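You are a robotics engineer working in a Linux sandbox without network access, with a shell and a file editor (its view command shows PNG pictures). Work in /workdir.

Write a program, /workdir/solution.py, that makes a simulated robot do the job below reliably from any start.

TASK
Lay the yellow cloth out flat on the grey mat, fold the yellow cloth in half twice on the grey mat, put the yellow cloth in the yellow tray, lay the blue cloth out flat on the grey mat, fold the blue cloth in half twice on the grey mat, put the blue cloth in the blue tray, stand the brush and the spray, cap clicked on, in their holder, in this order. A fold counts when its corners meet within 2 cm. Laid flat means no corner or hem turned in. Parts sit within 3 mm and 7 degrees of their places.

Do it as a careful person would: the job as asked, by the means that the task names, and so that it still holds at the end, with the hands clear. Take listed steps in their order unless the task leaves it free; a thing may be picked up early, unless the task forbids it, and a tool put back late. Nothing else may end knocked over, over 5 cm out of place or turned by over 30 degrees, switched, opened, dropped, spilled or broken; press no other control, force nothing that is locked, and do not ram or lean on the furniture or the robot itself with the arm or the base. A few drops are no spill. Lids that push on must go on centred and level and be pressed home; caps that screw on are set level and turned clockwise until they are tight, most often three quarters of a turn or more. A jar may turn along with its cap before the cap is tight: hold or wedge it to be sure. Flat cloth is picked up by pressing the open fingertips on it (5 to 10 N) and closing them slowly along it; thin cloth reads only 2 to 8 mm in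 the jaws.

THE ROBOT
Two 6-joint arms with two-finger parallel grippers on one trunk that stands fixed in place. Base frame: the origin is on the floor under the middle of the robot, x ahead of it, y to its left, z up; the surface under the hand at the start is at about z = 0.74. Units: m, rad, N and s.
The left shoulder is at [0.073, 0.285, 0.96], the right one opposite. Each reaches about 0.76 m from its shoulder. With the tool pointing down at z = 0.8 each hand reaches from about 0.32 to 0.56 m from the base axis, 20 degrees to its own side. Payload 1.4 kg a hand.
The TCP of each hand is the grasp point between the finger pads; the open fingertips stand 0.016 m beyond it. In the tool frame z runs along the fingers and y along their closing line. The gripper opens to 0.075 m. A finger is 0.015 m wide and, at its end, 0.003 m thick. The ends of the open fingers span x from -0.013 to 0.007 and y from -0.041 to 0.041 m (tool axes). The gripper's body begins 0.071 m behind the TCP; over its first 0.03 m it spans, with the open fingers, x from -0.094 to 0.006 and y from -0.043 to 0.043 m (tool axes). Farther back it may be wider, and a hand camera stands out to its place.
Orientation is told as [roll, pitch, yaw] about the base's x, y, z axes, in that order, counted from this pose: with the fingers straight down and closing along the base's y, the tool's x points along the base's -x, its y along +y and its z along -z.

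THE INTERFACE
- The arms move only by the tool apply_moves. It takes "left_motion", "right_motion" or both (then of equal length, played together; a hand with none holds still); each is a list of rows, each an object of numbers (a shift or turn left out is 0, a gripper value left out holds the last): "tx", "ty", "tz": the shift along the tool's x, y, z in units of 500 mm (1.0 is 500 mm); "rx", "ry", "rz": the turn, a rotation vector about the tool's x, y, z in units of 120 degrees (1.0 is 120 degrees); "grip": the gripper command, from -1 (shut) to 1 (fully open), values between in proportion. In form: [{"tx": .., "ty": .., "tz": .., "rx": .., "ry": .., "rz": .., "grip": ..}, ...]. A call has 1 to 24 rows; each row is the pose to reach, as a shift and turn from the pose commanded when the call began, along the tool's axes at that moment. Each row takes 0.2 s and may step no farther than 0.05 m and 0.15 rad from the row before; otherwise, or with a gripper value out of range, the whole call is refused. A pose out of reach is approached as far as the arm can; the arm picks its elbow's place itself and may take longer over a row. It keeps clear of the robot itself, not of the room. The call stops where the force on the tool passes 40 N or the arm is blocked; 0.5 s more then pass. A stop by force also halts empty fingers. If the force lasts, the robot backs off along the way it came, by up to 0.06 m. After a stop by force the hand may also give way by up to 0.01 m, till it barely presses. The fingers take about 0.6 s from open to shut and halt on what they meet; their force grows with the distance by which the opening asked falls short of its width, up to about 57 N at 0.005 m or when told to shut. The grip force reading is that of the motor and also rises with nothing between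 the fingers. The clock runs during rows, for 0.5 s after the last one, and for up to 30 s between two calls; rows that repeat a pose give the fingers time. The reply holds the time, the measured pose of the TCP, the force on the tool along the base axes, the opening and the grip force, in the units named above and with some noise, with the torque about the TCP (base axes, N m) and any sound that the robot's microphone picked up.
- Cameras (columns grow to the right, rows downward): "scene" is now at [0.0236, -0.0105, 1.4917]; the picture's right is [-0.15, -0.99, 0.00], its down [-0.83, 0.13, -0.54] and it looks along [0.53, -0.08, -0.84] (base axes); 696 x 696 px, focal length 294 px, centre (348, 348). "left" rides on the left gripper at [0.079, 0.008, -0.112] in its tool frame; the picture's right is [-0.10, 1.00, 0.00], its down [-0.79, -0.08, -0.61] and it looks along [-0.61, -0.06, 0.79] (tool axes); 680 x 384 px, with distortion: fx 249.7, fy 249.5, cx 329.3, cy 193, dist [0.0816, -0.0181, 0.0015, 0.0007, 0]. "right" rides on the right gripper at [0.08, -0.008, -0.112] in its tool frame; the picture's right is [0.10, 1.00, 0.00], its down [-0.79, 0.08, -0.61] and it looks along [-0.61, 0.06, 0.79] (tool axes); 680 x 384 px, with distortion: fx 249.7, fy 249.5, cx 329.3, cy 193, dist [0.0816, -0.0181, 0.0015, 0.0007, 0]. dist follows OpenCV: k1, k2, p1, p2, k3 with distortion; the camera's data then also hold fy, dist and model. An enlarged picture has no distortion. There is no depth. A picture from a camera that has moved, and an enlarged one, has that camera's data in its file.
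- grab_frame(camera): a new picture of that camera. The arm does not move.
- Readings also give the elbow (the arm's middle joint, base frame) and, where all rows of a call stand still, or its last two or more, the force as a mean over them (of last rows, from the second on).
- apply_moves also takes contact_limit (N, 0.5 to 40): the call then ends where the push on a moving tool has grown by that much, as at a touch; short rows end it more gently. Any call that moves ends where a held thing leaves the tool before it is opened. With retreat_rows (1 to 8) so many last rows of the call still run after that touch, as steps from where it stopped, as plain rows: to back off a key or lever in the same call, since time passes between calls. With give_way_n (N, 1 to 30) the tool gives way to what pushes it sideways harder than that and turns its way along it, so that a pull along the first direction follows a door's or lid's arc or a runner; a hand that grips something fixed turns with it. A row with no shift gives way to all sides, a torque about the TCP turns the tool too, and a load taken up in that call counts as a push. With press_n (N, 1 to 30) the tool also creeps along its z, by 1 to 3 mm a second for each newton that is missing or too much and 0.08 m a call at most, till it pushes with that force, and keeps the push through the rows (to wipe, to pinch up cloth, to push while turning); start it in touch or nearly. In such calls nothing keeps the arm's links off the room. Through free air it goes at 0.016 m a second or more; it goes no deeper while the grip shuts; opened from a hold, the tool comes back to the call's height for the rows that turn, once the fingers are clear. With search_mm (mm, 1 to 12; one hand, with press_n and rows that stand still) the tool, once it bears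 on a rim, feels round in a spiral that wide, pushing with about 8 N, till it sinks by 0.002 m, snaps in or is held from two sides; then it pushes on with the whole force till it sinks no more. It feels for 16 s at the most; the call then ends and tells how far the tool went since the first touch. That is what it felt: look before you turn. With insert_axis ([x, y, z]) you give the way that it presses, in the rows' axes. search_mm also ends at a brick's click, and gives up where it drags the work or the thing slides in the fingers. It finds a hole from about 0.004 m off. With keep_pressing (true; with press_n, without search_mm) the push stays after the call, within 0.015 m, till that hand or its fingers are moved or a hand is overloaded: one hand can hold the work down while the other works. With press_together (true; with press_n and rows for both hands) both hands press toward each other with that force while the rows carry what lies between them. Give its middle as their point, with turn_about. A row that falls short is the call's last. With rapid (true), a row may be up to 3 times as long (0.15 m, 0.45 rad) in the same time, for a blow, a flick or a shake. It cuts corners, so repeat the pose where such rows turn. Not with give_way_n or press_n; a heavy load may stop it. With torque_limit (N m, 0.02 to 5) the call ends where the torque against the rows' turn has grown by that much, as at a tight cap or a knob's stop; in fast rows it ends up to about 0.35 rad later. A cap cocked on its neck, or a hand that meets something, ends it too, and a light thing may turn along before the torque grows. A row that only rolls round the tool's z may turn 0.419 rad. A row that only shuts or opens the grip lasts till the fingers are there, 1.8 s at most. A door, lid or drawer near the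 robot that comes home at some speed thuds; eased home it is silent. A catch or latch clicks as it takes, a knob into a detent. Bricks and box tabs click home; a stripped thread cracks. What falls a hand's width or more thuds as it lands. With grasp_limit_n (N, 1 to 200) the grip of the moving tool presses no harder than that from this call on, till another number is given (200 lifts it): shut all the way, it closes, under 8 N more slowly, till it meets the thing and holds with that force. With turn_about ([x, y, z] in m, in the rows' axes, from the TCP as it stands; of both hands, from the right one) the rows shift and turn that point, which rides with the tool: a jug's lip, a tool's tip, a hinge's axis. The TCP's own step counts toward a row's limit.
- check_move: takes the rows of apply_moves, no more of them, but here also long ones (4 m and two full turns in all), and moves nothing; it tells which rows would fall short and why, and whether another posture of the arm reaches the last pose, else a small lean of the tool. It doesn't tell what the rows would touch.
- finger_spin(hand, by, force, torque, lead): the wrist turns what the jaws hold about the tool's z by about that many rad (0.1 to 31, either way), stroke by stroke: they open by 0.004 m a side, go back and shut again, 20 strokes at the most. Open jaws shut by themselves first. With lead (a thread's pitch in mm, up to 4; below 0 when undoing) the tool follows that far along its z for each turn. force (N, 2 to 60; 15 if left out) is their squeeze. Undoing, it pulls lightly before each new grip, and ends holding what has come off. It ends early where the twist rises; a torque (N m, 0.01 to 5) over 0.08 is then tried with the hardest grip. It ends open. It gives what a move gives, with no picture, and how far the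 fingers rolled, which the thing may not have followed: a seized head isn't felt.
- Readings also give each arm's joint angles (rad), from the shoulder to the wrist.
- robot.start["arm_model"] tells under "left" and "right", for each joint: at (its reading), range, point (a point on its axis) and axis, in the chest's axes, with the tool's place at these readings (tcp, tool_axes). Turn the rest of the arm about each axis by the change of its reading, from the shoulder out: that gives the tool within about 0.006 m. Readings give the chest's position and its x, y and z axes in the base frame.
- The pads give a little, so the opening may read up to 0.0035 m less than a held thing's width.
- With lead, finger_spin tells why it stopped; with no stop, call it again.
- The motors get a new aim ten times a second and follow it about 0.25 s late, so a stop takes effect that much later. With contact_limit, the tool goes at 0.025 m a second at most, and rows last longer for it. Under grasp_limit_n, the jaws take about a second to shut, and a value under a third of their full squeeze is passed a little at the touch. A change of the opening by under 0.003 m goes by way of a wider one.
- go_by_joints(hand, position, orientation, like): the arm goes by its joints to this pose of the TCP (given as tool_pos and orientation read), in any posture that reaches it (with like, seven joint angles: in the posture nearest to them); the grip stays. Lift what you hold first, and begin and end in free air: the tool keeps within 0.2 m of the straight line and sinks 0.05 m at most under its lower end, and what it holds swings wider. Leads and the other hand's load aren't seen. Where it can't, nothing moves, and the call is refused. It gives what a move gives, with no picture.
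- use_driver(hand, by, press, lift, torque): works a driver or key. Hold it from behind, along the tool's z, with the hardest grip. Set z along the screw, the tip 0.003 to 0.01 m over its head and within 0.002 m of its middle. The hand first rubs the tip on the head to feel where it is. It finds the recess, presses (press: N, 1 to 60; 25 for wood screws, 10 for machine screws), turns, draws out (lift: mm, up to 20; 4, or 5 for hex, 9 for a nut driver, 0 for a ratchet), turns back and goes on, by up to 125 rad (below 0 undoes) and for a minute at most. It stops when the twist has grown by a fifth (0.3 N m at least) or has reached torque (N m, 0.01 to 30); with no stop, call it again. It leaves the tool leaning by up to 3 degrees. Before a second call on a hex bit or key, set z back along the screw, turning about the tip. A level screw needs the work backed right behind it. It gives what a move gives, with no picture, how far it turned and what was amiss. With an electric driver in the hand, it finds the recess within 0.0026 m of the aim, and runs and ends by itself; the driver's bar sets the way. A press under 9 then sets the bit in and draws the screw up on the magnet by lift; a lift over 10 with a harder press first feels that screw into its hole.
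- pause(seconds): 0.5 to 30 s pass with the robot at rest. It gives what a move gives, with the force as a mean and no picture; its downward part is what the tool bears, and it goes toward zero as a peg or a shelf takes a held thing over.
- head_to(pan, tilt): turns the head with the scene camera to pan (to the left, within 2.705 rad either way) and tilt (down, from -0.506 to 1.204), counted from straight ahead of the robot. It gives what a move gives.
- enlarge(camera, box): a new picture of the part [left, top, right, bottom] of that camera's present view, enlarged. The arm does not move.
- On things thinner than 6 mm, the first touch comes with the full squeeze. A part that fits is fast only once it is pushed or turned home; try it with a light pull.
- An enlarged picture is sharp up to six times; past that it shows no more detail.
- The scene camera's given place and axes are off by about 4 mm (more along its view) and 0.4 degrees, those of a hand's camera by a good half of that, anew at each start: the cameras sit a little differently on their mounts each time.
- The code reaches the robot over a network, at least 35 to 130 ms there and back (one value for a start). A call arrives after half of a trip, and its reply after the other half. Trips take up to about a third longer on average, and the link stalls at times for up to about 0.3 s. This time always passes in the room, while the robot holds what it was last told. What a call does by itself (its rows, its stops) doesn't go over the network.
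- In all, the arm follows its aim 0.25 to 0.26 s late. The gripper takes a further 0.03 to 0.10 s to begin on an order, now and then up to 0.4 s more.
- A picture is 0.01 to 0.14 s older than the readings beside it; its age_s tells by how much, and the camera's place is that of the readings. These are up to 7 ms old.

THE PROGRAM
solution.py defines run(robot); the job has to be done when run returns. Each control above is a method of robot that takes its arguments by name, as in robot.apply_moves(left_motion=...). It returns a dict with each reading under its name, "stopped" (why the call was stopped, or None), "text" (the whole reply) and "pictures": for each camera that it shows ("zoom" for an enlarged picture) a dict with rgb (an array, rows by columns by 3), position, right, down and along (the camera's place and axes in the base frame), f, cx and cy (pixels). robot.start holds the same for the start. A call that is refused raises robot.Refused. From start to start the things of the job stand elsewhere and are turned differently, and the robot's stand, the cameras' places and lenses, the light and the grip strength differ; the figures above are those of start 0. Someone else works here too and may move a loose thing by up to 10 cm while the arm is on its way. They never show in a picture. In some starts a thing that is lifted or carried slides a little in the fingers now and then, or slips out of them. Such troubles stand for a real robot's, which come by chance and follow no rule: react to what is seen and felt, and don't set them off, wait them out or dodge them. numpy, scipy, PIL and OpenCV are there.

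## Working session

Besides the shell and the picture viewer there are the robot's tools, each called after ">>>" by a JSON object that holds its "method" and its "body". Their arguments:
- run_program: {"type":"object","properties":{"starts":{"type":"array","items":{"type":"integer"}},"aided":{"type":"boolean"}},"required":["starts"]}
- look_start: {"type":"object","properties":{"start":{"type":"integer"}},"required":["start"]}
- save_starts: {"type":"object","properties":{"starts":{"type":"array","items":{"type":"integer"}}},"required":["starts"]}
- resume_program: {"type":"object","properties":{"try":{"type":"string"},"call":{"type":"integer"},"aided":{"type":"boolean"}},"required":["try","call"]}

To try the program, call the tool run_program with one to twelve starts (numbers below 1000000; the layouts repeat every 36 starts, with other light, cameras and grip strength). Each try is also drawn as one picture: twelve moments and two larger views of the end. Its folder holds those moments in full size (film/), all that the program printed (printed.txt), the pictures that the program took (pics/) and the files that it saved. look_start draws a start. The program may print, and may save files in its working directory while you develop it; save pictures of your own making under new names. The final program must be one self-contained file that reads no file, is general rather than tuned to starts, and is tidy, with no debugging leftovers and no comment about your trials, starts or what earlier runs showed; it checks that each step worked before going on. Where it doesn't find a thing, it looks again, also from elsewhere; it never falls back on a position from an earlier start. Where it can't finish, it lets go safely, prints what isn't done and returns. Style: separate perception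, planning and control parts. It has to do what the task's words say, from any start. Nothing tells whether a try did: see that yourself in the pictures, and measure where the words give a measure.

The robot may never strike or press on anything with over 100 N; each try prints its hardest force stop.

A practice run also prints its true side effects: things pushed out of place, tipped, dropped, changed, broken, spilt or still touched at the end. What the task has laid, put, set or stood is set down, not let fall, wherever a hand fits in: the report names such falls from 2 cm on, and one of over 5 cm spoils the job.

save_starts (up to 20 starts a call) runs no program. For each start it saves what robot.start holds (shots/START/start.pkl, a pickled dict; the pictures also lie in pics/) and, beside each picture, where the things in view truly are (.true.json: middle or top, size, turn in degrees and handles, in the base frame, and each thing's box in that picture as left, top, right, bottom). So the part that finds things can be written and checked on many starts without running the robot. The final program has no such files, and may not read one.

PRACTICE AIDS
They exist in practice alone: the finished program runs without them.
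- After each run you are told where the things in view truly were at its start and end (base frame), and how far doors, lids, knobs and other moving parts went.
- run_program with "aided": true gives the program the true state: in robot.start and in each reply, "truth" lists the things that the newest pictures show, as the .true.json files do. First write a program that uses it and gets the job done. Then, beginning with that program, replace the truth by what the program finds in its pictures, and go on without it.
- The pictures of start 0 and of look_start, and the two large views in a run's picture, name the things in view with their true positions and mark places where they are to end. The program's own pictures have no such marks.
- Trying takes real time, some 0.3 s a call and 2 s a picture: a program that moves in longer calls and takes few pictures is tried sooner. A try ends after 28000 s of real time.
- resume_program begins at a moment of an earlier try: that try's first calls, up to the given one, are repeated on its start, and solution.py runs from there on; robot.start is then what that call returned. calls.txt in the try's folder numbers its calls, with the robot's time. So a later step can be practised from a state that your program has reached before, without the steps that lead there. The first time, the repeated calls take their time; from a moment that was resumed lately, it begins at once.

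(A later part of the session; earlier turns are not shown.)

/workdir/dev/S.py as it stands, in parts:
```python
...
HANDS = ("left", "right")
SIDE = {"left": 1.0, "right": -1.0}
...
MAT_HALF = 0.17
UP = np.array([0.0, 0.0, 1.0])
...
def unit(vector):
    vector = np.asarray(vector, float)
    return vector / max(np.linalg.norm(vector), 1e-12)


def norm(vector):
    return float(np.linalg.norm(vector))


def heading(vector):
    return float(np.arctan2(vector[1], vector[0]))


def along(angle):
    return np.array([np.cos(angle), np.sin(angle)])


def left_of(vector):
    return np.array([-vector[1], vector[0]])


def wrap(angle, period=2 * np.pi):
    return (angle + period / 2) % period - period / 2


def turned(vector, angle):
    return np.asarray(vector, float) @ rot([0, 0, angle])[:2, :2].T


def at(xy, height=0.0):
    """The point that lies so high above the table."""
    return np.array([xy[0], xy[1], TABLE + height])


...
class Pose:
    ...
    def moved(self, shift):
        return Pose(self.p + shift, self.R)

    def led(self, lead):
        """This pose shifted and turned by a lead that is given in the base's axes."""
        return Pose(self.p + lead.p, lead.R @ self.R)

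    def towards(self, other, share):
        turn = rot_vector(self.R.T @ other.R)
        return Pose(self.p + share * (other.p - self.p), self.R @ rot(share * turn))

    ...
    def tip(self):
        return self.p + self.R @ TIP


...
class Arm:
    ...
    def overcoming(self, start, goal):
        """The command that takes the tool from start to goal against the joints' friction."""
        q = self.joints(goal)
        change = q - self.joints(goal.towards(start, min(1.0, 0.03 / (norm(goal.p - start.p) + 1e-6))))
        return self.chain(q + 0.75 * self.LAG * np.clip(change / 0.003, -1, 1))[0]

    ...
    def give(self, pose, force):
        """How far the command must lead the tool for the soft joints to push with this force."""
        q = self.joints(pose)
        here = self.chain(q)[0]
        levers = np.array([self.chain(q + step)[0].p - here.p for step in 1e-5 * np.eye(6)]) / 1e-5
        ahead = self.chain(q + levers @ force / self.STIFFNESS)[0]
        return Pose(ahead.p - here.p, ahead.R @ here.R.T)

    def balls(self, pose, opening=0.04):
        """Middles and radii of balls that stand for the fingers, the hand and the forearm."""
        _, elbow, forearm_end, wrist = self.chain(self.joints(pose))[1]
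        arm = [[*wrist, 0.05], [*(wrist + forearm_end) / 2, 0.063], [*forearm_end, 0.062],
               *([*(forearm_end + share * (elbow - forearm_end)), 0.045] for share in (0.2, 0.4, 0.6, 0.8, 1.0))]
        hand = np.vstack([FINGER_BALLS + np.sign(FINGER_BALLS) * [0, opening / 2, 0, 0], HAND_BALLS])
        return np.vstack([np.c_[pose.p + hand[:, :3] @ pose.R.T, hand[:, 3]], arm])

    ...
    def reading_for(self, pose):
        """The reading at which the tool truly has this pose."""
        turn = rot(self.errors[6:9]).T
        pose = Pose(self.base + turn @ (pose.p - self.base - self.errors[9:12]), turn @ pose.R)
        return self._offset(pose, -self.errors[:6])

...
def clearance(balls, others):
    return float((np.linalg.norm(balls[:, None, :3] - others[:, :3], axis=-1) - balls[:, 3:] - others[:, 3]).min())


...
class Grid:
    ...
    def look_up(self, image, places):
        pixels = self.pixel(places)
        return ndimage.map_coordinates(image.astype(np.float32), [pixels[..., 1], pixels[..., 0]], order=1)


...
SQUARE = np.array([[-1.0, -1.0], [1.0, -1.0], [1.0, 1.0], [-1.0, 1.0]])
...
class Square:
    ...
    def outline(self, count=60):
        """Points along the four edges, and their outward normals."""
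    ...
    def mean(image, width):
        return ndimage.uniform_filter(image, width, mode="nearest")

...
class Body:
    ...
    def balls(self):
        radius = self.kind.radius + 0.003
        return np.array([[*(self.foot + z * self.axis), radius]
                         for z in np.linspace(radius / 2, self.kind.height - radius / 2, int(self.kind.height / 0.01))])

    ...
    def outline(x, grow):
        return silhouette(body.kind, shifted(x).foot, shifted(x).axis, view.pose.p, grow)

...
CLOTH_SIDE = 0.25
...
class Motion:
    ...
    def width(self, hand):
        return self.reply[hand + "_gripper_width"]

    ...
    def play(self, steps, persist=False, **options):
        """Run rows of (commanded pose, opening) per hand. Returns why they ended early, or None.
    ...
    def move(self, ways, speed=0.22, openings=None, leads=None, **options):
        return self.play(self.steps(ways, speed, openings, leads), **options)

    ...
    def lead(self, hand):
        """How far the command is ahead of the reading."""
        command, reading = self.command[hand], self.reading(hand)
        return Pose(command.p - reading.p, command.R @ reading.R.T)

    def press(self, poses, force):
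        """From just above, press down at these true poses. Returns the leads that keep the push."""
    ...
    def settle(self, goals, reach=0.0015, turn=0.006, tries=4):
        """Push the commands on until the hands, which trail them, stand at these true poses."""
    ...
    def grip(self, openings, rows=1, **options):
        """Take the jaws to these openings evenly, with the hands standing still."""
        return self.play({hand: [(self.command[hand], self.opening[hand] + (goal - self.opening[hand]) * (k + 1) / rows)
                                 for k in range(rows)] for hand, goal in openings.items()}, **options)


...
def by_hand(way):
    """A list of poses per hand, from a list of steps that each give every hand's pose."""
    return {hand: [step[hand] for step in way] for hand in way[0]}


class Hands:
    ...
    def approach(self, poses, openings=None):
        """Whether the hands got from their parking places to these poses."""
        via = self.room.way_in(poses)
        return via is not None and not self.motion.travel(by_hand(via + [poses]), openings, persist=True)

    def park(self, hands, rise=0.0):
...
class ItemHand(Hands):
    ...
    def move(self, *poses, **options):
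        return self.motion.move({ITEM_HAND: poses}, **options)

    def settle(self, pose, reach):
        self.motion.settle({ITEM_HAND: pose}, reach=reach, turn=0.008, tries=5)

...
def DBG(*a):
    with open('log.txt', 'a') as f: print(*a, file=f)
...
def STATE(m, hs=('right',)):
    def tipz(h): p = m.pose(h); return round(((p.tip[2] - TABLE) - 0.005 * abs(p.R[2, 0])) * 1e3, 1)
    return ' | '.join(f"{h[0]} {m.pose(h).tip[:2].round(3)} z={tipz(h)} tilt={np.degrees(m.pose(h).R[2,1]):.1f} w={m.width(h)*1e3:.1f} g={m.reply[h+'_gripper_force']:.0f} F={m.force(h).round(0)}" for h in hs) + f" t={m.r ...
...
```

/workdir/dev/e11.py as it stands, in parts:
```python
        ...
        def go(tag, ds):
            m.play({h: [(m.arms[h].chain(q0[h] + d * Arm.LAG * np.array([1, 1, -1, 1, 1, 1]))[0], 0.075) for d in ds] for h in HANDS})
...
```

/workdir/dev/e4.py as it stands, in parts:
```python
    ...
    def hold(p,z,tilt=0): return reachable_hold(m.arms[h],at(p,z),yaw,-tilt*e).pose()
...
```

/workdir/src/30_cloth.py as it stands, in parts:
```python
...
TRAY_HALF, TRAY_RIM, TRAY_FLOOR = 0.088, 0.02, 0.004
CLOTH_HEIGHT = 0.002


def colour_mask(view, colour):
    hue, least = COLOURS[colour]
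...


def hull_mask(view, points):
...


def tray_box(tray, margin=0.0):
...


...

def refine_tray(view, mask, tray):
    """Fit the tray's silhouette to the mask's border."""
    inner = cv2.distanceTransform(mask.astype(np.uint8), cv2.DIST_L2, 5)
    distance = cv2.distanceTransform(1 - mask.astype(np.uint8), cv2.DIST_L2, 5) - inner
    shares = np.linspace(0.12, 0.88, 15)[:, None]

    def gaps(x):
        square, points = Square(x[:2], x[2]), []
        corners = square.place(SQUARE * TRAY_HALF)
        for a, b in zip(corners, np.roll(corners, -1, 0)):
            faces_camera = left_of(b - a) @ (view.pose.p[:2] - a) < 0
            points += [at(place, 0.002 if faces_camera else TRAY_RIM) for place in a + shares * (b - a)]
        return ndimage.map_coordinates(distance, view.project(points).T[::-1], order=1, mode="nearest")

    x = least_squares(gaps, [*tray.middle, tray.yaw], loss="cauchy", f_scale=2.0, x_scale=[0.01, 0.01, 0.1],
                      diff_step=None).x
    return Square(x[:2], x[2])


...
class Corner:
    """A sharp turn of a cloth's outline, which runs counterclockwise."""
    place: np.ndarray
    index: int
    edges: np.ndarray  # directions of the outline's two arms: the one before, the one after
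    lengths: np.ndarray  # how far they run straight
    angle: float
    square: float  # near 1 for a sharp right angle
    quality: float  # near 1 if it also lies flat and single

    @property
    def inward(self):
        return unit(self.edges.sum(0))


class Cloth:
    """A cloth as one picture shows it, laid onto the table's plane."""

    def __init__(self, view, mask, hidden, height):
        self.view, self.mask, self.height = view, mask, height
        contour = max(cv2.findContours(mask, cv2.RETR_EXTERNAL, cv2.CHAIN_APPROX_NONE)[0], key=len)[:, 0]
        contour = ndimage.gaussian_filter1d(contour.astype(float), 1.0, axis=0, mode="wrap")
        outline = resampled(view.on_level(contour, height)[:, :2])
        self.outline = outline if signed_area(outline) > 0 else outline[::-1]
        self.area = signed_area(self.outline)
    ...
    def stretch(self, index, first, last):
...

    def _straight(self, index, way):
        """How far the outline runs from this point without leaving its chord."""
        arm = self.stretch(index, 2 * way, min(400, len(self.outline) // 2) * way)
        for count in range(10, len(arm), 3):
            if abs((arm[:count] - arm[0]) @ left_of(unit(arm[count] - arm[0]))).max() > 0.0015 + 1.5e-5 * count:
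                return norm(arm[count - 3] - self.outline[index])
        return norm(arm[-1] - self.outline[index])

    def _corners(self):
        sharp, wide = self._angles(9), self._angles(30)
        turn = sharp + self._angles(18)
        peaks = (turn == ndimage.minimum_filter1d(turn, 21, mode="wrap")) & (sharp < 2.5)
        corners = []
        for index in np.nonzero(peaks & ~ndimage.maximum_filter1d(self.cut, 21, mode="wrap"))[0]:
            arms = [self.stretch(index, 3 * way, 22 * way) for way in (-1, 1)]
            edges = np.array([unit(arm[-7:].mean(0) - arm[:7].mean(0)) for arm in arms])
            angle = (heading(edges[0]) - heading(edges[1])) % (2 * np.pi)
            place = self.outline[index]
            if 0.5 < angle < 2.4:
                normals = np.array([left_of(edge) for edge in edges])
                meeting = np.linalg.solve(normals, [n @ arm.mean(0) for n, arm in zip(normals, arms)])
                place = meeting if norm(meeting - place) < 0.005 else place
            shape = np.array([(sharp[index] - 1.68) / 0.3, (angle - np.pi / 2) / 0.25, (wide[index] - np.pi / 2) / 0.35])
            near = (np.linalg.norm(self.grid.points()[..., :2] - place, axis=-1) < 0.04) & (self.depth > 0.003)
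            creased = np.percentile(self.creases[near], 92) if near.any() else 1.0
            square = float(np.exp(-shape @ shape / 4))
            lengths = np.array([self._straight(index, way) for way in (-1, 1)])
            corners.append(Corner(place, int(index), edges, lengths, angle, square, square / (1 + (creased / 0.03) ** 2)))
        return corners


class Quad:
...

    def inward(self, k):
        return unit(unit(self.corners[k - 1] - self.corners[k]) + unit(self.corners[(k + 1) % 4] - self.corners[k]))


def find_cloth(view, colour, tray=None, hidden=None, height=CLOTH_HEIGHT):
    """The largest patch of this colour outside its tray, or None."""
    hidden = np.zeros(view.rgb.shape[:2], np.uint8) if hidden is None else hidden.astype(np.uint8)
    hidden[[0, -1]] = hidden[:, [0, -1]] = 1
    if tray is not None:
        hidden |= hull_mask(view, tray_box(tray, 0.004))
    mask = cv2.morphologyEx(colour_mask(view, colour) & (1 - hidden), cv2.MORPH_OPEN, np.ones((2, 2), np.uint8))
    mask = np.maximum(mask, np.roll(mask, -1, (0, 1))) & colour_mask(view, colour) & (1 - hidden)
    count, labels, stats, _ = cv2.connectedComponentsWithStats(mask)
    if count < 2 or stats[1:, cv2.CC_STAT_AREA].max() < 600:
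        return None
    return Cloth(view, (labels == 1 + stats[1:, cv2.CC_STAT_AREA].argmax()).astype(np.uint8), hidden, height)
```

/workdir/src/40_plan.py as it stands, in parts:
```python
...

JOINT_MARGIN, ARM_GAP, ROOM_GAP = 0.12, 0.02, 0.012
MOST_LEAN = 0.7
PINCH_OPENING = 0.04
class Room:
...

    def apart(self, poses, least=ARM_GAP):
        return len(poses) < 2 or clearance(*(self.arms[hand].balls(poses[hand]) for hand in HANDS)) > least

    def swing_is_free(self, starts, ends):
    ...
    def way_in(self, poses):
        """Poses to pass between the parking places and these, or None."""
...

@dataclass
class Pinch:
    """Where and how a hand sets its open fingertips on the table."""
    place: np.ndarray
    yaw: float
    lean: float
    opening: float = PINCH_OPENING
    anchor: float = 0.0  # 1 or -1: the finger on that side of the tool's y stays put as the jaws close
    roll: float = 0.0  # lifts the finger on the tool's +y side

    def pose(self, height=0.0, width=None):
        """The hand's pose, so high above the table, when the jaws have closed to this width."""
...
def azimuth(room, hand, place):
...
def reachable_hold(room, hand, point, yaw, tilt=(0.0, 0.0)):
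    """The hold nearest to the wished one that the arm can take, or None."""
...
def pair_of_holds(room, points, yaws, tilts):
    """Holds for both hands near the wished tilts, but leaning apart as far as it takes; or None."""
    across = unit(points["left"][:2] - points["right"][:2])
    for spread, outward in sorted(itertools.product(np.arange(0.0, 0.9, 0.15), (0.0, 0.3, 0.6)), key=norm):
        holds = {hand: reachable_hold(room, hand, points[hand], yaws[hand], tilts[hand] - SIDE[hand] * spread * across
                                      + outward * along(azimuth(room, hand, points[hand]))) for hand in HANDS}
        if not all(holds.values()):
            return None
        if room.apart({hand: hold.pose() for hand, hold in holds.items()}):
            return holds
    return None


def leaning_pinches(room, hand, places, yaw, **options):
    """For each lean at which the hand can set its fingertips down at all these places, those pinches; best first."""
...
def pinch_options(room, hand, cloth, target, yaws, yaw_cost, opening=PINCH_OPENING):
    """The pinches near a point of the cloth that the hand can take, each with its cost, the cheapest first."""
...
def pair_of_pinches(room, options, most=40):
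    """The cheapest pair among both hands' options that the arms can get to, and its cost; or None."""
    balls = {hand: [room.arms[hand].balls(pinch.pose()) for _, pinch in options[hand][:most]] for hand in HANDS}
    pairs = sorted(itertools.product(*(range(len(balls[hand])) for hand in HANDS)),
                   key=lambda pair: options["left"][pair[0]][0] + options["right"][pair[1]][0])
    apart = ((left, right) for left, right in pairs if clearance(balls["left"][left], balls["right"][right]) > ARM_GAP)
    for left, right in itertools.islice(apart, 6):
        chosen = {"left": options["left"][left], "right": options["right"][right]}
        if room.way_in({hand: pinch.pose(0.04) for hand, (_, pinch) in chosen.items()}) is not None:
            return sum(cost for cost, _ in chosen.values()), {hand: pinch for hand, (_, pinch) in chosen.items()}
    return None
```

View /tmp/a.png

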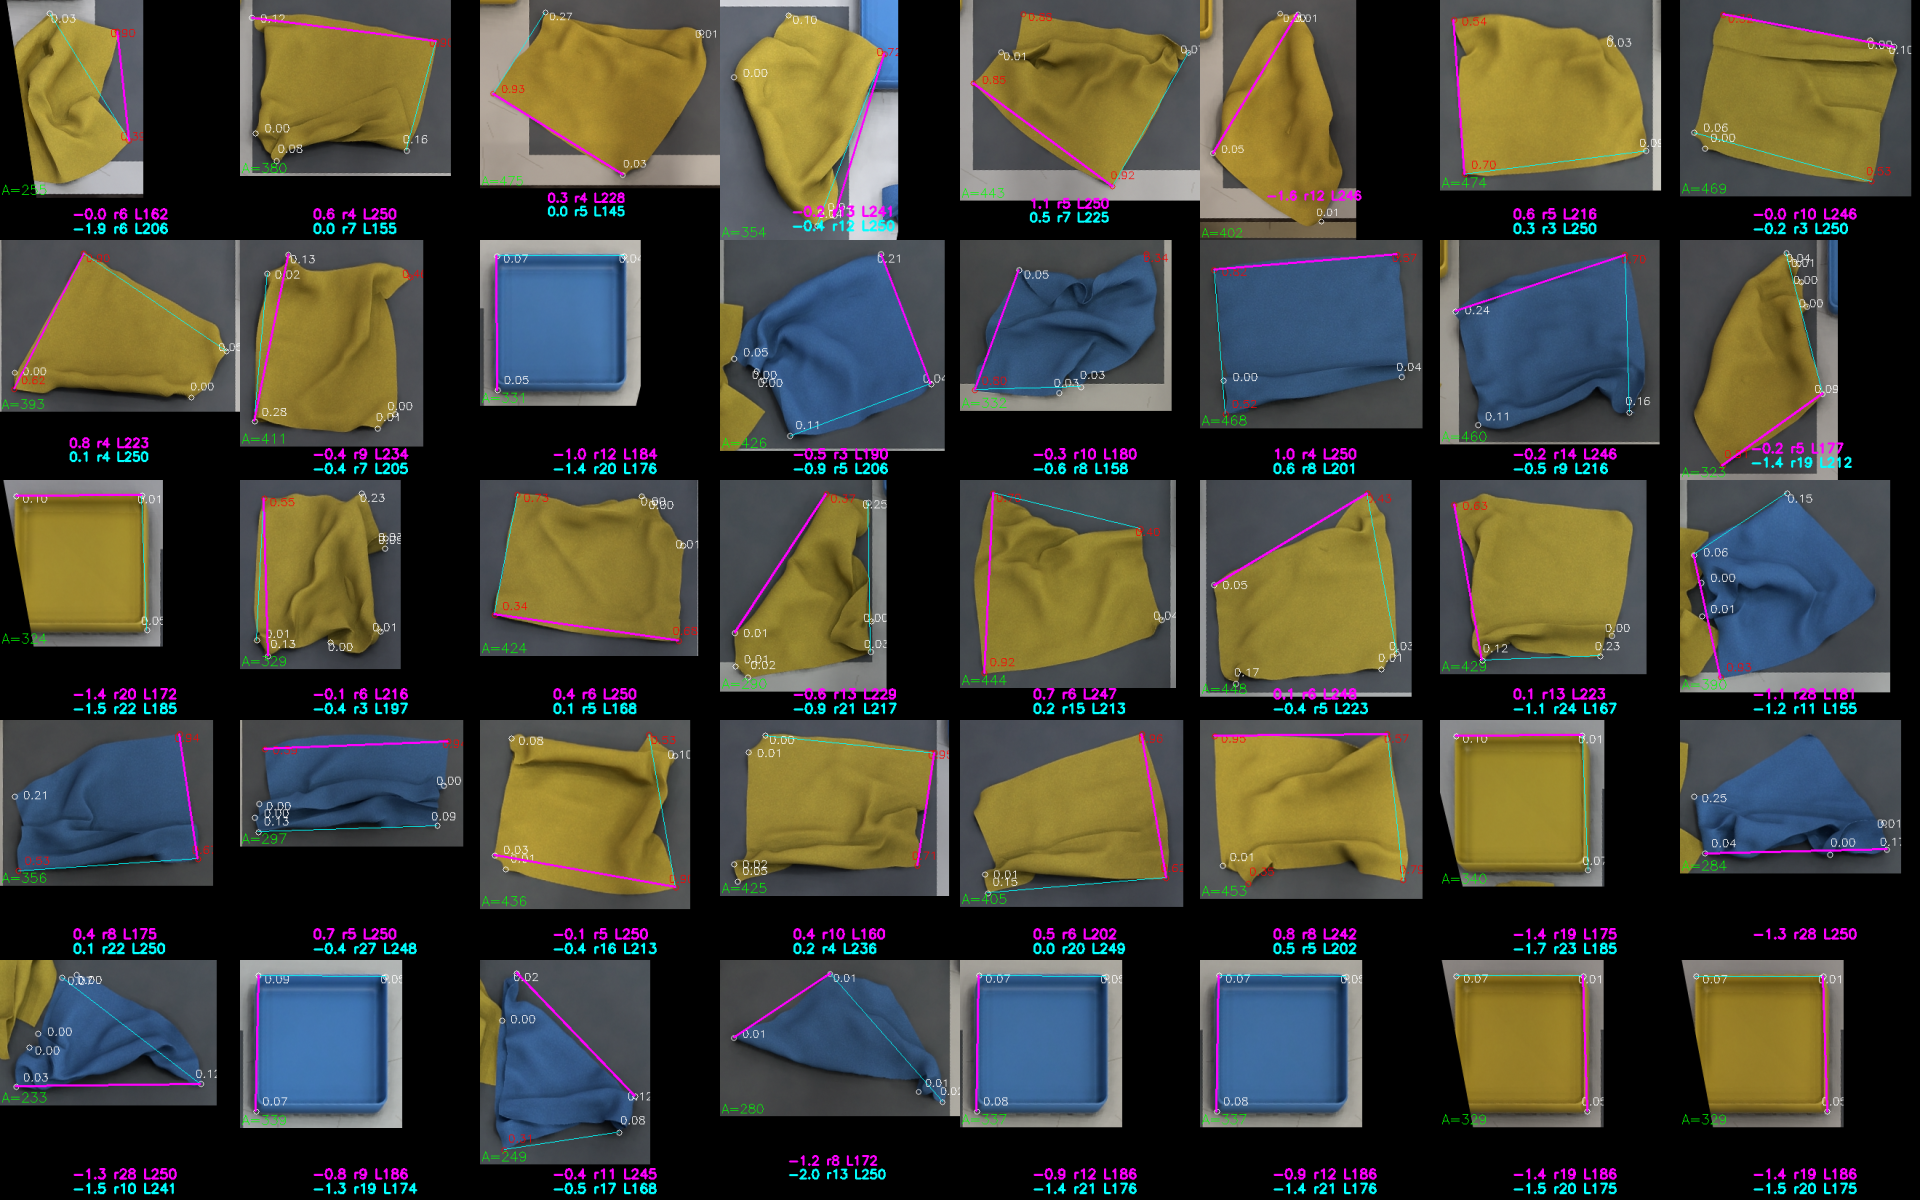

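```bash
cd /workdir && cp -r src src_bak1 && python3 - <<'E'
import re
p='src/30_cloth.py'; s=open(p).read()
s=s.replace('''CLOTH_HEIGHT = 0.002
''','''CLOTH_SIDE, CLOTH_HEIGHT = 0.25, 0.002
''')
s=s.replace('''def refine_tray(view, mask, tray):''','''def tray_is_at(view, colour, tray):
    return colour_mask(view, colour)[hull_mask(view, tray_box(tray, -0.003)) > 0].mean() > 0.95


def refine_tray(view, mask, tray):''')
s=s.replace('''    x = least_squares(gaps, [*tray.middle, tray.yaw], loss="cauchy", f_scale=2.0, x_scale=[0.01, 0.01, 0.1],
                      diff_step=None).x''','''    x = least_squares(gaps, [*tray.middle, tray.yaw], loss="cauchy", f_scale=2.0, x_scale=[0.01, 0.01, 0.1]).x''')
s=s.replace('''    lengths: np.ndarray  # how far they run straight
''','')
s=s.replace('''class Cloth:
    """A cloth as''','''@dataclass
class Hem:
    """A stretch of the outline that may be a hem between two corners."""
    ends: np.ndarray
    ways: np.ndarray  # its direction from each end
    length: float
    score: float  # above 0 for a likely one


class Cloth:
    """A cloth as''')
a=s.index('    def _straight(self'); b=s.index('    def _corners(self')
s=s[:a]+s[b:]
s=s.replace('''        peaks = (turn == ndimage.minimum_filter1d(turn, 21, mode="wrap")) & (sharp < 2.5)
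''','''        peaks = (turn == ndimage.minimum_filter1d(turn, 21, mode="wrap")) & (np.minimum(sharp, wide + 0.2) < 2.5)
''')
s=s.replace('''            lengths = np.array([self._straight(index, way) for way in (-1, 1)])
            corners.append(Corner(place, int(index), edges, lengths, angle, square, square / (1 + (creased / 0.03) ** 2)))
        return corners
''','''            corners.append(Corner(place, int(index), edges, angle, square, square / (1 + (creased / 0.03) ** 2)))
        return corners

    def hems(self):
        """Stretches between two corners, scored by how long, straight and smooth they are."""
        hems = []
        for a, b in itertools.permutations([corner for corner in self.corners if corner.angle < 2.6], 2):
            count, chord, line = (b.index - a.index) % len(self.outline), norm(b.place - a.place), unit(b.place - a.place)
            if not 0.12 < chord < CLOTH_SIDE + 0.018 or not 100 < count < 330:
                continue
            points = self.stretch(a.index, 0, count)
            insets = (points - a.place) @ left_of(line)
            band = points[count // 8:-count // 8:2, None] + np.outer([0.004, 0.008, 0.014, 0.022], left_of(line))
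            rough = np.minimum(self.grid.look_up(self.creases, band), 0.05).mean()
            length = min(CLOTH_SIDE, chord + 0.6 * (count / 1000 - chord) * (insets.min() > -0.015))
            ends = sum(0.6 * c.square + 0.3 * c.quality - 0.5 * max(0.0, c.angle - 1.9) for c in (a, b))
            score = 8 * (length - CLOTH_SIDE) + 25 * insets.min() - 6 * insets.max() - 50 * rough + ends
            ways = np.array([unit(points[55] - points[8]), unit(points[-55] - points[-8])])
            hems.append(Hem(np.array([a.place, b.place]), ways, length, float(score)))
        return hems

    def holds(self, other):
        """Whether what another picture shows of the cloth lies within this outline."""
        outside = other.outline[self.grid.look_up(self.filled, other.outline) < 0.5]
        return all(np.linalg.norm(self.outline - place, axis=1).min() < 0.006 for place in outside[::5])
''')
s=s.replace('''    def inward(self, k):
        return unit(unit(self.corners[k - 1] - self.corners[k]) + unit(self.corners[(k + 1) % 4] - self.corners[k]))
''','''    def inward(self, k):
        return unit(unit(self.corners[k - 1] - self.corners[k]) + unit(self.corners[(k + 1) % 4] - self.corners[k]))

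    def facing(self, way):
        """The number of the hem that lies farthest this way."""
        return int(np.argmax([left_of(unit(self.corners[k] - self.corners[(k + 1) % 4])) @ way for k in range(4)]))


def shows_all_corners(cloth, quad):
    """Whether the cloth lies single with four sharp corners, though it may be pleated."""
    tips = [max((c.square for c in cloth.corners if norm(c.place - corner) < 0.016), default=0.0) for corner in quad.corners]
    return min(tips) > 0.25 and quad.lengths.min() > 0.17 and cloth.area > 0.044


def is_flat(cloth, quad):
    if not shows_all_corners(cloth, quad):
        return False
    tips = np.array([min((c.place for c in cloth.corners), key=lambda place: norm(place - corner)) for corner in quad.corners])
    sides = np.linalg.norm(tips - np.roll(tips, 1, 0), axis=1)
    return abs(sides - CLOTH_SIDE).max() < 0.009 and cloth.area > 0.0605 and quad.hem_gaps.max() < 0.007


def is_folded(cloth, quad, way, length, width):
    """Whether the outline is a clean rectangle, so long across this way and so wide along it."""
    sides = np.roll(quad.lengths, -quad.facing(way)) - [length, width] * 2
    return sides.min() > -0.012 and sides.max() < 0.011 and quad.corner_gaps.max() < 0.012 and quad.hem_gaps.max() < 0.008


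def overhang(mat, places):
    """How far these places reach beyond the mat."""
    return float(abs(mat.offset(places)).max() - MAT_HALF)
''')
open(p,'w').write(s.rstrip()+'\n')

p='src/40_plan.py'; s=open(p).read()
s=s.replace('''JOINT_MARGIN, ARM_GAP, ROOM_GAP = 0.12, 0.02, 0.012''','''JOINT_MARGIN, ARM_GAP, ROOM_GAP = 0.12, 0.02, 0.012
AIR_GAP = 0.032  # between hands that carry the cloth''')
s=s.replace('''    def apart(self, poses, least=ARM_GAP):
        return len(poses) < 2 or clearance(*(self.arms[hand].balls(poses[hand]) for hand in HANDS)) > least
''','''    def arm_balls(self, hand, pose, opening=PINCH_OPENING):
        """The arm where it truly is, and where the robot takes it to be."""
        arm = self.arms[hand]
        return arm.balls(pose, opening), arm.balls(arm.reading_for(pose), opening)

    def apart(self, poses, least=ARM_GAP):
        return len(poses) < 2 or min(map(clearance, *(self.arm_balls(hand, poses[hand]) for hand in HANDS))) > least
''')
s=s.replace('''        if room.apart({hand: hold.pose() for hand, hold in holds.items()}):''','''        if room.apart({hand: hold.pose() for hand, hold in holds.items()}, AIR_GAP):''')
s=s.replace('''    balls = {hand: [room.arms[hand].balls(pinch.pose()) for _, pinch in options[hand][:most]] for hand in HANDS}''','''    balls = {hand: [room.arm_balls(hand, pinch.pose(), pinch.opening) for _, pinch in options[hand][:most]] for hand in HANDS}''')
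s=s.replace('''    apart = ((left, right) for left, right in pairs if clearance(balls["left"][left], balls["right"][right]) > ARM_GAP)''','''    apart = ((left, right) for left, right in pairs
             if all(clearance(*both) > ARM_GAP for both in zip(balls["left"][left], balls["right"][right])))''')
open(p,'w').write(s)
E
cat > src/45_clothplan.py <<'E'
# ----------------------------------------------------------------------------
# Planning: spreading, folding and stowing a cloth
# ----------------------------------------------------------------------------

HEM_OPENING, HEM_INSETS = 0.044, np.array([0.009, 0.008])  # of the outer fingertip from a corner: along the hem, across
TAUT = 0.012  # how much farther apart than the hem is long the soft arms are told to go
DRAG_HEIGHT, STOW_HEIGHT = 0.055, 0.05
STAGGER = 0.01  # by which the first fold's lower layer stands out, so that a fingertip can catch it
FOLD_OPENINGS, FOLD_INSETS = [0.04, 0.05], [(0.012, 0.012), (0.008, 0.009)]


@dataclass
class Carry:
    """A pinch by one or both hands, and the way they then go."""
    pinches: dict
    way: list  # poses per hand, step by step
    onward: np.ndarray  # the direction in which the cloth is laid down


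@dataclass
class Hang(Carry):
    """A carry by a hem, whose way down is planned once the hem is taut."""
    yaws: dict
    end: np.ndarray  # where the middle between the hands ends
    length: float  # of the cloth below the hands
    gap: float  # between the hands
    ramp: float  # how much of the run-up for a shallow touchdown there is room for


@dataclass
class Slide:
    """Shut fingertips that press on the cloth and shift it."""
    pinches: dict
    shifts: dict


def pair_way(room, stations, yaws, leans):
    """Both hands' poses along stations of (middle, height, gap, turn), or None."""
    way = []
    for middle, height, gap, turn in stations:
        points = {hand: at(middle + SIDE[hand] * gap / 2 * along(np.pi / 2 + turn), height) for hand in HANDS}
        holds = pair_of_holds(room, points, {hand: yaws[hand] + turn for hand in HANDS},
                              {hand: leans[hand] * along(yaws[hand] + turn) for hand in HANDS})
        if holds is None:
            return None
        way.append({hand: hold.pose() for hand, hold in holds.items()})
    halfway = ({hand: a[hand].towards(b[hand], 0.5) for hand in HANDS} for a, b in zip(way, way[1:]))
    return way if all(map(room.apart, halfway)) else None


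def rising(start, end, count=3):
    """Stations from one to the other that gain their height and their gap early."""
    return [tuple(a + (min(1.0, 1.5 * share) if k in (1, 2) else share) * (b - a) for k, (a, b) in enumerate(zip(start, end)))
            for share in np.linspace(0, 1, count + 1)]


def station_of(pinches, height):
    across = pinches["left"].place - pinches["right"].place
    return (pinches["left"].place + pinches["right"].place) / 2, height, norm(across), wrap(heading(across) - np.pi / 2)


def hem_pinches(room, cloth, hem, way):
    """Pinches at the hem's ends, for laying it away from the robot (way 1) or toward it (-1), and their cost; or None."""
    ends, ways = (dict(zip(HANDS, pair[::-int(way)])) for pair in (hem.ends, hem.ways))
    if abs(wrap(heading(ends["left"] - ends["right"]) - np.pi / 2)) > 1.75:
        return None
    options = {}
    for hand in HANDS:
        best, inward = heading(ways[hand]), way * SIDE[hand] * -left_of(ways[hand])
        target = ends[hand] + HEM_INSETS[0] * ways[hand] + (HEM_INSETS[1] + HEM_OPENING / 2) * inward
        options[hand] = pinch_options(room, hand, cloth, target, [best + turn for turn in (-0.25, 0, 0.25)],
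                                      lambda yaw: 8 * wrap(yaw - best) ** 2, HEM_OPENING)
    pair = pair_of_pinches(room, options)
    return pair and (*pair, {hand: wrap(pair[1][hand].yaw - heading(ways[hand])) - SIDE[hand] * np.pi / 2 for hand in HANDS})


def spreading(room, hand, inner, yaw, onward):
    """Ways to open the jaws on the table while the inner finger stays at this place."""
    anchor = -np.sign(left_of(along(yaw)) @ onward)
    end = inner - anchor * HEM_OPENING / 2 * left_of(along(yaw))
    rows = leaning_pinches(room, hand, [inner - 0.035 * onward, end], yaw, anchor=anchor, opening=HEM_OPENING)
    return [row[-1] for row in rows if abs(row[-1].yaw - yaw) < 1e-6]


def hang_stations(hang, gap):
    """The way down: the tail meets the table at a shallow angle, so that it is drawn out and not tucked under."""
    steps = [(hang.length + 0.03 + 0.055 * hang.ramp, hang.length + 0.035),
             (hang.length + 0.02 + 0.05 * hang.ramp, hang.length + 0.008),
             (hang.length + 0.005 * hang.ramp, hang.length - 0.022), (0.075, 0.06)]
    return [(hang.end - hang.onward * short, height, gap, 0.0) for short, height in steps]


def plan_laying(room, hang, gap):
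    """The way down with this gap between the hands, and the pinches that are undone at its end; or None."""
    spreads = [spreading(room, hand, hang.end + [0, SIDE[hand] * gap / 2], hang.yaws[hand], hang.onward) for hand in HANDS]
    spread = next((dict(zip(HANDS, pair)) for pair in itertools.product(*spreads)
                   if room.apart({hand: pinch.pose(0, 0) for hand, pinch in zip(HANDS, pair)})), None)
    way = spread and pair_way(room, hang_stations(hang, gap), hang.yaws, {hand: spread[hand].lean for hand in HANDS})
    return way and (way, spread)


def flat_places(mat):
    """Where on the mat a flat cloth is best in reach."""
    y = np.clip(0.0, mat.middle[1] - 0.012, mat.middle[1] + 0.012)
    return [np.array([mat.middle[0] + x, y]) for x in (-0.005, -0.02, 0.012, -0.035, 0.03)]


def plan_hang(room, cloth, hem):
    """Lift the cloth by the ends of this hem and lay it down on the mat. Returns the cost and the plan, or None."""
    plans, inset = [], HEM_INSETS[1] + HEM_OPENING
    gap = min(CLOTH_SIDE, hem.length + 0.04) - 2 * HEM_INSETS[0]
    for way in (1.0, -1.0):
        pair = hem_pinches(room, cloth, hem, way)
        for (rank, target), ramp in itertools.product(enumerate(flat_places(room.mat)), (1.0, 0.5, 0.0)) if pair else ():
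            cost, pinches, yaws = pair
            onward, start = np.array([way, 0.0]), station_of(pinches, 0.04)
            hang = Hang(pinches, [], onward, yaws, target + onward * (CLOTH_SIDE / 2 - inset), CLOTH_SIDE - inset, gap, ramp)
            laying = plan_laying(room, hang, gap)
            hang.way = laying and pair_way(room, rising(start, hang_stations(hang, gap + TAUT)[0]), yaws,
                                           {hand: laying[1][hand].lean for hand in HANDS})
            if hang.way:
                plans.append((cost + 0.1 * rank + 0.5 * (1 - ramp) + 0.3 * abs(start[3]), hang))
                break
    return min(plans, key=lambda plan: plan[0], default=None)


def plan_drag(room, hand, cloth, corner, end, height):
    """Draw the cloth by a corner to this place, at first so high; or None."""
    onward, best = unit(end - corner.place), heading(corner.inward) + np.pi / 2
    turn = wrap(heading(onward) - heading(-corner.inward))
    options = pinch_options(room, hand, cloth, corner.place,
                            [best + more + half for more in (-0.6, -0.3, 0, 0.3, 0.6) for half in (0, np.pi)],
                            lambda yaw: 2 * wrap(yaw - best, np.pi) ** 2)
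    for _, pinch in options[:8]:
        route = [(pinch.place, DRAG_HEIGHT, 0.0), (end - 0.02 * onward, DRAG_HEIGHT, turn), (end, 0.012, turn)]
        if height > DRAG_HEIGHT:
            route[1:1] = [(end - onward * (height - 0.04), height, turn), (end - onward * (height - 0.06), height - 0.06, turn)]
        holds = [reachable_hold(room, hand, at(place, z), pinch.yaw + more) for place, z, more in route]
        if all(holds) and all(room.way_in({hand: pose}) is not None for pose in (pinch.pose(0.04), holds[-1].pose())):
            return Carry({hand: pinch}, [{hand: pose} for pose in (pinch.pose(0.03), *(hold.pose() for hold in holds))], onward)
    return None


def sweeps(cloth, end, things):
    """Whether the cloth would be drawn over one of these places on its way."""
    hull = cv2.convexHull(np.vstack([cloth.outline[::5], end]).astype(np.float32))
    return any(cv2.pointPolygonTest(hull, (float(x), float(y)), True) > -0.008 for x, y in things)


def plan_opening_drag(room, cloth, things, height, shunned):
    """The drag onto the mat that is likeliest to open the cloth, rather not by a corner at the shunned places; or None."""
    options = []
    for corner in cloth.corners:
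        merit = 0.5 * corner.quality + 0.2 * (2.2 - corner.angle) - sum(norm(corner.place - place) < 0.04 for place in shunned)
        for offset in itertools.product(np.arange(-0.12, 0.13, 0.04), repeat=2):
            end = room.mat.place(offset)
            way = unit(end - corner.place)
            if norm(end - corner.place) > 0.08 and corner.angle < 2.3:
                cost = 6 * norm(end - 0.17 * way - room.mat.middle) - unit(corner.place - cloth.middle) @ way - merit
                options.append((cost + sweeps(cloth, end, things), corner, end))
    tried = []
    for _, corner, end in sorted(options, key=lambda option: option[0]):
        for hand in sorted(HANDS, key=lambda hand: -SIDE[hand] * (corner.place[1] + end[1] / 2)):
            base = room.arms[hand].base[:2]
            if max(norm(end - base), norm(corner.place - base) - 0.04) < 0.6 and tried.count((corner.index, hand)) < 4:
                tried.append((corner.index, hand))
                plan = plan_drag(room, hand, cloth, corner, end, height)
                if plan:
                    return plan
    return None


def plan_slide(room, spots, shifts):
    """Both hands' fingertips on these two spots, to go on by these shifts; or None."""
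    plans = []
    for order in ((0, 1), (1, 0)):
        if spots[order[0]][1] < spots[order[1]][1] - 0.06:
            continue
        options = {hand: [] for hand in HANDS}
        for (hand, k), turn in itertools.product(zip(HANDS, order), (0, -0.5, 0.5, -1.0, 1.0)):
            yaw = azimuth(room, hand, spots[k]) + turn
            place = spots[k] + 0.004 * along(yaw)
            options[hand] += [(2 * (pinch.lean - 0.15) ** 2 + 0.2 * abs(turn), pinch) for pinch, _ in
                              leaning_pinches(room, hand, [place, place + shifts[k]], yaw, opening=0.0) if pinch.lean > 0.05]
        pair = pair_of_pinches(room, {hand: sorted(found, key=lambda option: option[0]) for hand, found in options.items()})
        moves = {hand: shifts[k] for hand, k in zip(HANDS, order)}
        if pair and room.apart({hand: pinch.pose().moved(np.r_[moves[hand], 0.0]) for hand, pinch in pair[1].items()}):
            plans.append((pair[0], Slide(pair[1], moves)))
    return min(plans, key=lambda plan: plan[0])[1] if plans else None


def spot_within(cloth, start, way):
    """The first place from start along this way that has room for a fingertip on the cloth."""
    places = start + np.outer(np.arange(-0.01, 0.06, 0.001), way)
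    return places[(cloth.grid.look_up(cloth.depth, places) > 0.008).argmax()]


def plan_stretch(room, cloth, quad):
    """Pin one end of the shortest side and pull at the other, nearer to the pleat, to draw that out; or None."""
    k = int(quad.lengths.argmin())
    a, b, beyond_b, beyond_a = np.roll(quad.corners, -k, 0)
    shares = np.linspace(0.08, 0.92, 40)
    lines = np.array([a + s * (b - a) + t * (beyond_a - a) for s in shares for t in (0.08, 0.16, 0.24, 0.32)])
    creases = cloth.grid.look_up(cloth.creases, lines).reshape(len(shares), -1).mean(1) ** 2
    if creases @ shares > 0.5 * creases.sum():
        a, b, beyond_a, beyond_b = b, a, beyond_b, beyond_a
    for pulled, pinned in ((0.05, 0.05), (0.05, 0.25), (0.25, 0.25), (0.25, 0.5), (0.5, 0.5), (0.05, 0.6), (0.25, 0.9)):
        start, opposite, pin = a + pulled * (beyond_a - a), b + pulled * (beyond_b - b), b + pinned * (beyond_b - b)
        way, missing = unit(start - opposite), CLOTH_SIDE - norm(start - opposite)
        for back in (0.0, 0.06) if missing > 0.003 else ():
            spots = [spot_within(cloth, start, -way), spot_within(cloth, pin + (0.012 + back) * way, way)]
            plan = plan_slide(room, spots, [(missing + 0.004) * way, np.zeros(2)])
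            if plan:
                return plan
    return None


def plan_shift(room, cloth, quad):
    """Draw the flat cloth wholly onto the mat by the two corners that lead; or None."""
    skew = wrap(heading(quad.midpoints[0] - quad.midpoints[2]) - room.mat.yaw, np.pi / 2)
    goal = flat_places(room.mat)[0]
    if abs(skew) > 0.3 or norm(goal - quad.middle) > 0.09:
        return None
    k = quad.facing(goal - quad.middle)
    spots = [spot_within(cloth, quad.corners[j], quad.inward(j)) for j in (k, (k + 1) % 4)]
    return plan_slide(room, spots, [goal + turned(spot - quad.middle, -skew) - spot for spot in spots])


def fold_pinches(room, ends, fold):
    """For the first fold (0) or the second (1): pinches that close across the line between the ends, and their cost; or None."""
    line = unit(ends[0] - ends[1])
    places = sorted([ends[0] - FOLD_INSETS[fold][0] * line, ends[1] + FOLD_INSETS[fold][1] * line], key=lambda place: -place[1])
    options = {hand: sorted(((2 * (pinch.lean - 0.15) ** 2, pinch) for pinch, in
                             leaning_pinches(room, hand, [place], heading(other - place), opening=FOLD_OPENINGS[fold])
                             if pinch.lean > 0.05 or fold == 0), key=lambda option: option[0])
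               for hand, place, other in zip(HANDS, places, places[::-1])}
    return pair_of_pinches(room, options)


def plan_fold(room, pinches, target, onward):
    """Lift a cloth double by pinches on its middle line and lay it down with its middle at target; or None."""
    start, pleat = station_of(pinches, 0.03), pinches["left"].opening / 2
    gap, turn = start[2] + 0.003, start[3] + wrap(heading(onward) - start[3], np.pi)
    length = CLOTH_SIDE / 2 - pleat
    end = target + onward * (length - CLOTH_SIDE / 4)
    steps = [(length + 0.045, length + 0.04), (length + 0.015, length - 0.005), (length / 2 + 0.015, length / 2),
             (0.025, 0.02), (0.0, 0.004), (-pleat - 0.008, 0.008)]
    stations = [(end - onward * short, height, gap, turn) for short, height in steps]
    lifted = (start[0], length + 0.025, gap, start[3])
    way = pair_way(room, rising(lifted, stations[0], 2) + stations[1:], {hand: pinches[hand].yaw - start[3] for hand in HANDS},
                   {hand: pinch.lean for hand, pinch in pinches.items()})
    return way and Carry(pinches, [{hand: pinch.pose(0.03) for hand, pinch in pinches.items()}] + way, onward)


def fold_places(mat, onward):
    """Places on the mat for the middle of a once-folded cloth whose fold leads onward, the best in reach first."""
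    free = MAT_HALF - 0.012 - CLOTH_SIDE * (abs(onward) / 4 + abs(onward[::-1]) / 2)
    places = [mat.place(free * share) for share in itertools.product((-1, 0, 1), (-1, -0.5, 0, 0.5, 1))]
    return sorted(places, key=lambda place: norm(place - [0.42, 0.0]))


def plan_first_fold(room, quad, side):
    """Fold the flat cloth and lay it turned so that both hands can take it for the second fold; or None."""
    k = quad.facing(np.array([0.0, 1.0]))
    ends = quad.midpoints[[k, k - 2]]
    ahead = unit(quad.midpoints[k - 1] - quad.midpoints[k - 3])
    pairs = {way: fold_pinches(room, ends - way * STAGGER / 2 * ahead, 0) for way in (1, -1)}
    for count, angle in itertools.product((3, 8), np.radians([60, 70, 50, 80, 40, 90, -60, -70, -50, -80, -40, -90]) * side):
        pair = pairs[1 if left_of(along(angle)) @ (ends[0] - ends[1]) > 0 else -1]
        for target in fold_places(room.mat, along(angle))[count // 8 * 3:count] if pair else ():
            second = target + np.outer([1, -1], along(angle)) * CLOTH_SIDE / 4
            if all(fold_pinches(room, second + [shift, 0], 1) for shift in (0.008, -0.008)):
                plan = plan_fold(room, pair[1], target, along(angle))
                if plan:
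                    return plan
    return None


def plan_second_fold(room, spine, hem, side):
    """Fold the once-folded cloth across and lay it with its closed corner toward the tray on that side; or None."""
    pair = fold_pinches(room, [spine, hem], 1)
    angles = [0.0, 0.3, -0.3] if (spine[1] - hem[1]) * side > 0 else side * np.array([1.2, 0.9, 0.6, 0.3, 0.0])
    offsets = [(-0.04, 0.06), (-0.04, 0.0), (0.02, 0.05), (0.02, 0.0), (-0.06, -0.06), (0.05, 0.0)]
    plans = (plan_fold(room, pair[1], room.mat.place([x, side * y]), along(angle))
             for angle, (x, y) in itertools.product(angles, offsets) if pair)
    return next(filter(None, plans), None)


def plan_stow(room, hand, corner, inward, tray):
    """Draw the folded cloth by its closed corner over the rim and along the tray's diagonal; or None."""
    onward = max((unit(turned(c, tray.yaw)) for c in SQUARE), key=lambda way: way @ unit(tray.middle - corner - 0.1 * inward))
    inset, turn = 0.012, wrap(heading(onward) - heading(-inward))
    end = tray.middle + onward * (CLOTH_SIDE / 8 ** 0.5 - inset - PINCH_OPENING / 2 + 0.008)
    yaws = heading(inward) + np.array([1, -1]) * np.pi / 2
    for yaw in sorted(yaws, key=lambda yaw: abs(wrap(yaw - azimuth(room, hand, corner)))):
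        anchor = np.sign(left_of(along(yaw)) @ inward)
        for pinch, in leaning_pinches(room, hand, [corner + inset * inward], yaw, anchor=anchor, roll=-anchor * 0.06)[:3]:
            start = pinch.pose(0.03, 0.0).tip[:2]
            route = [(start - 0.01 * inward, STOW_HEIGHT, 0.0), (end - 0.17 * onward, STOW_HEIGHT, turn),
                     (end - 0.08 * onward, STOW_HEIGHT, turn), (end - 0.015 * onward, 0.034, turn), (end, TRAY_FLOOR + 0.012, turn)]
            if (start - route[1][0]) @ onward > 0:
                del route[1]
            holds = [reachable_hold(room, hand, at(place, z), pinch.yaw + more) for place, z, more in route]
            if all(holds) and room.way_in({hand: pinch.pose(0.04)}) is not None:
                return Carry({hand: pinch}, [{hand: hold.pose()} for hold in holds], onward)
    return None
E
cat > src/70_clothhands.py <<'E'


# ----------------------------------------------------------------------------
# Control: pinching, carrying and smoothing cloth
# ----------------------------------------------------------------------------

class ClothHands(Hands):
    """Carries out the plans for a cloth. Each ends with the hands parked, and tells whether the cloth was handled."""

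    EMPTY = 0.0005  # the most that jaws read which have shut on nothing
    SWEEP, TOP = 0.014, 0.02

    def __init__(self, motion, cameras, room, undisturbed):
        super().__init__(motion, cameras, room)
        self.undisturbed = undisturbed

    def reach(self, pinches):
        """Whether the hands have got above these pinches, with the cloth still lying as it was seen."""
        return self.approach({hand: pinch.pose(0.04) for hand, pinch in pinches.items()},
                             {hand: pinch.opening for hand, pinch in pinches.items()}) and self.undisturbed()

    def land(self, poses, force):
        above = {hand: pose.moved(0.008 * UP) for hand, pose in poses.items()}
        self.motion.move(by_hand([above]), speed=0.15)
        self.motion.settle(above, reach=0.002, turn=0.008, tries=2)
        leads = self.motion.press(poses, force)
        DBG(' landed', STATE(self.motion, poses), 'miss', [((self.motion.pose(h).tip - p.tip)[:2] * 1e3).round(1).tolist() for h, p in poses.items()])
        return leads

    def pressed_pose(self, hand, pose, lead):
        return self.motion.arms[hand].reading_for(pose).led(lead)

    def close(self, pinches, leads, floor, rows):
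        """Shut the pressed jaws slowly. The hand trembles a little, so that the jaws' rows keep their pace."""
        self.motion.play({hand: [(self.pressed_pose(hand, pinch.pose(floor, pinch.opening * max(0.0, 1 - (k + 1.5) / rows)), leads[hand])
                                  .moved(0.001 * (k % 2) * np.r_[along(pinch.yaw), 0.0]), pinch.opening * (1 - (k + 1) / rows))
                                 for k in range(rows)] for hand, pinch in pinches.items()}, persist=True)

    def pinch(self, pinches, floor=0.001, force=8.0, rows=8):
        """Whether each hand has got hold of the cloth."""
        empty = dict(pinches) if self.reach(pinches) else None
        for more in (0.0, 3.0, 6.0) if empty else ():
            leads = self.land({hand: pinch.pose(floor) for hand, pinch in empty.items()}, force + more)
            SNAP(self, empty, 'landed')
            self.close(empty, leads, floor, rows)
            DBG(' closed', STATE(self.motion, empty))
            SNAP(self, empty, 'closed')
            empty = {hand: pinch for hand, pinch in empty.items() if self.motion.width(hand) < self.EMPTY}
            if not empty:
                return True
            self.motion.move({hand: [pinch.pose(0.02)] for hand, pinch in empty.items()},
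                             openings={hand: pinch.opening for hand, pinch in empty.items()}, speed=0.1)
        self.motion.grip({hand: pinch.opening for hand, pinch in pinches.items()})
        return False

    def carry(self, way, speed):
        self.motion.move(by_hand(way), speed=speed, persist=True)
        DBG(' carried', STATE(self.motion, way[0]))

    def spread(self, pinches, onward):
        """Set the held hem down, sweeping back so that it points outward, and open the jaws along the table."""
        motion, ahead, back = self.motion, np.r_[onward, 0.0], self.SWEEP + 0.009
        down = {hand: pinch.pose(0.001, 0.0).moved(-back * ahead) for hand, pinch in pinches.items()}
        top = {hand: pose.moved(self.TOP * UP + self.SWEEP * ahead) for hand, pose in down.items()}
        self.carry([{hand: pose.moved(0.006 * UP) for hand, pose in top.items()}], 0.12)
        motion.settle(top, reach=0.003, turn=0.015, tries=2)
        SNAP(self, pinches, 'top')
        low = {hand: pose.moved(0.004 * UP) for hand, pose in down.items()}
        motion.move({hand: [pose.moved(-0.006 * ahead)] for hand, pose in low.items()}, speed=0.05, persist=True,
                    leads={hand: Pose(motion.lead(hand).p * UP, motion.lead(hand).R) for hand in pinches})
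        motion.settle(low, reach=0.005, turn=0.012, tries=1)
        leads = {hand: Pose(lead.p + ahead * (0.005 - lead.p @ ahead), lead.R) for hand, lead in motion.press(down, 3.5).items()}
        DBG(' pressed', STATE(motion, pinches))
        motion.play({hand: [(self.pressed_pose(hand, pinch.pose(0.001, pinch.opening * np.clip((k - 1) / 8, 0, 1)), leads[hand])
                             .moved(-back * ahead * max(0.0, 1 - (k + 1) / 4)), pinch.opening * np.clip((k - 2) / 8, 0, 1))
                            for k in range(11)] for hand, pinch in pinches.items()}, persist=True)
        DBG(' spread', STATE(motion, pinches))
        SNAP(self, pinches, 'spread')

    def hang(self, plan):
        held = self.pinch(plan.pinches)
        if held:
            self.carry(plan.way, 0.18)
            gap = min(plan.gap + 0.004, norm(self.motion.pose("left").tip - self.motion.pose("right").tip) - 0.002)
            DBG(' gap', round(gap, 3), round(plan.gap, 3))
            AIR(self)
            way, pinches = plan_laying(self.room, plan, gap) or plan_laying(self.room, plan, plan.gap)
            self.carry(way, 0.16)
            self.spread(pinches, plan.onward)
        self.park(plan.pinches, 0.05)
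        return held

    def drag(self, plan, speed=0.15, floor=0.001):
        held = self.pinch(plan.pinches, floor)
        if held:
            self.carry(plan.way, speed)
            self.motion.settle(plan.way[-1], reach=0.004, turn=0.05, tries=1)
            SNAP(self, plan.pinches, 'down')
            self.motion.grip(dict.fromkeys(plan.pinches, 0.025))
        self.park(plan.pinches, 0.05)
        return held

    def fold(self, plan, floor):
        held = self.pinch(plan.pinches, floor, rows=10)
        if held:
            self.carry(plan.way[:2], 0.11)  #DEV
            SNAP(self, plan.pinches, 'lifted')
            AIR(self)
            self.carry(plan.way[2:-1], 0.11)
            self.motion.settle(plan.way[-2], reach=0.004, turn=0.05, tries=1)
            SNAP(self, plan.pinches, 'down')
            self.motion.grip(dict.fromkeys(plan.pinches, 0.018))
            self.motion.move(by_hand(plan.way[-1:]), speed=0.06, leads={hand: self.motion.lead(hand) for hand in HANDS}, persist=True)
            SNAP(self, plan.pinches, 'free')
        self.park(plan.pinches, 0.05)
        return held

    def slide(self, plan, force=4.0):
        motion, reached = self.motion, self.reach(plan.pinches)
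        if reached:
            poses = {hand: pinch.pose(0.001) for hand, pinch in plan.pinches.items()}
            self.land(poses, force)
            rows, count = {}, 4 + int(max(map(norm, plan.shifts.values())) / 0.008)
            for hand, pose in poses.items():
                arm, shift, start = motion.arms[hand], np.r_[plan.shifts[hand], 0.0], motion.command[hand]
                end = arm.overcoming(arm.reading_for(pose), arm.reading_for(pose.moved(shift)))
                end = end.led(arm.give(pose, force * (0.8 * unit(shift) - UP) - 2 * UP)) if shift.any() else start
                rows[hand] = [(start.towards(end, min(1.0, (k + 1) / count)), 0.0) for k in range(count + 1)]
            motion.play(rows, persist=True)
            DBG(' slid', STATE(motion, poses), [((motion.pose(h).tip - p.tip)[:2] * 1e3).round().tolist() for h, p in poses.items()], [(d * 1e3).round().tolist() for d in plan.shifts.values()])
            motion.move({hand: [motion.pose(hand).moved(0.012 * UP)] for hand in poses}, speed=0.1, persist=True)
        self.park(plan.pinches, 0.04)
        return reached
E
```

```text
(no output)
```

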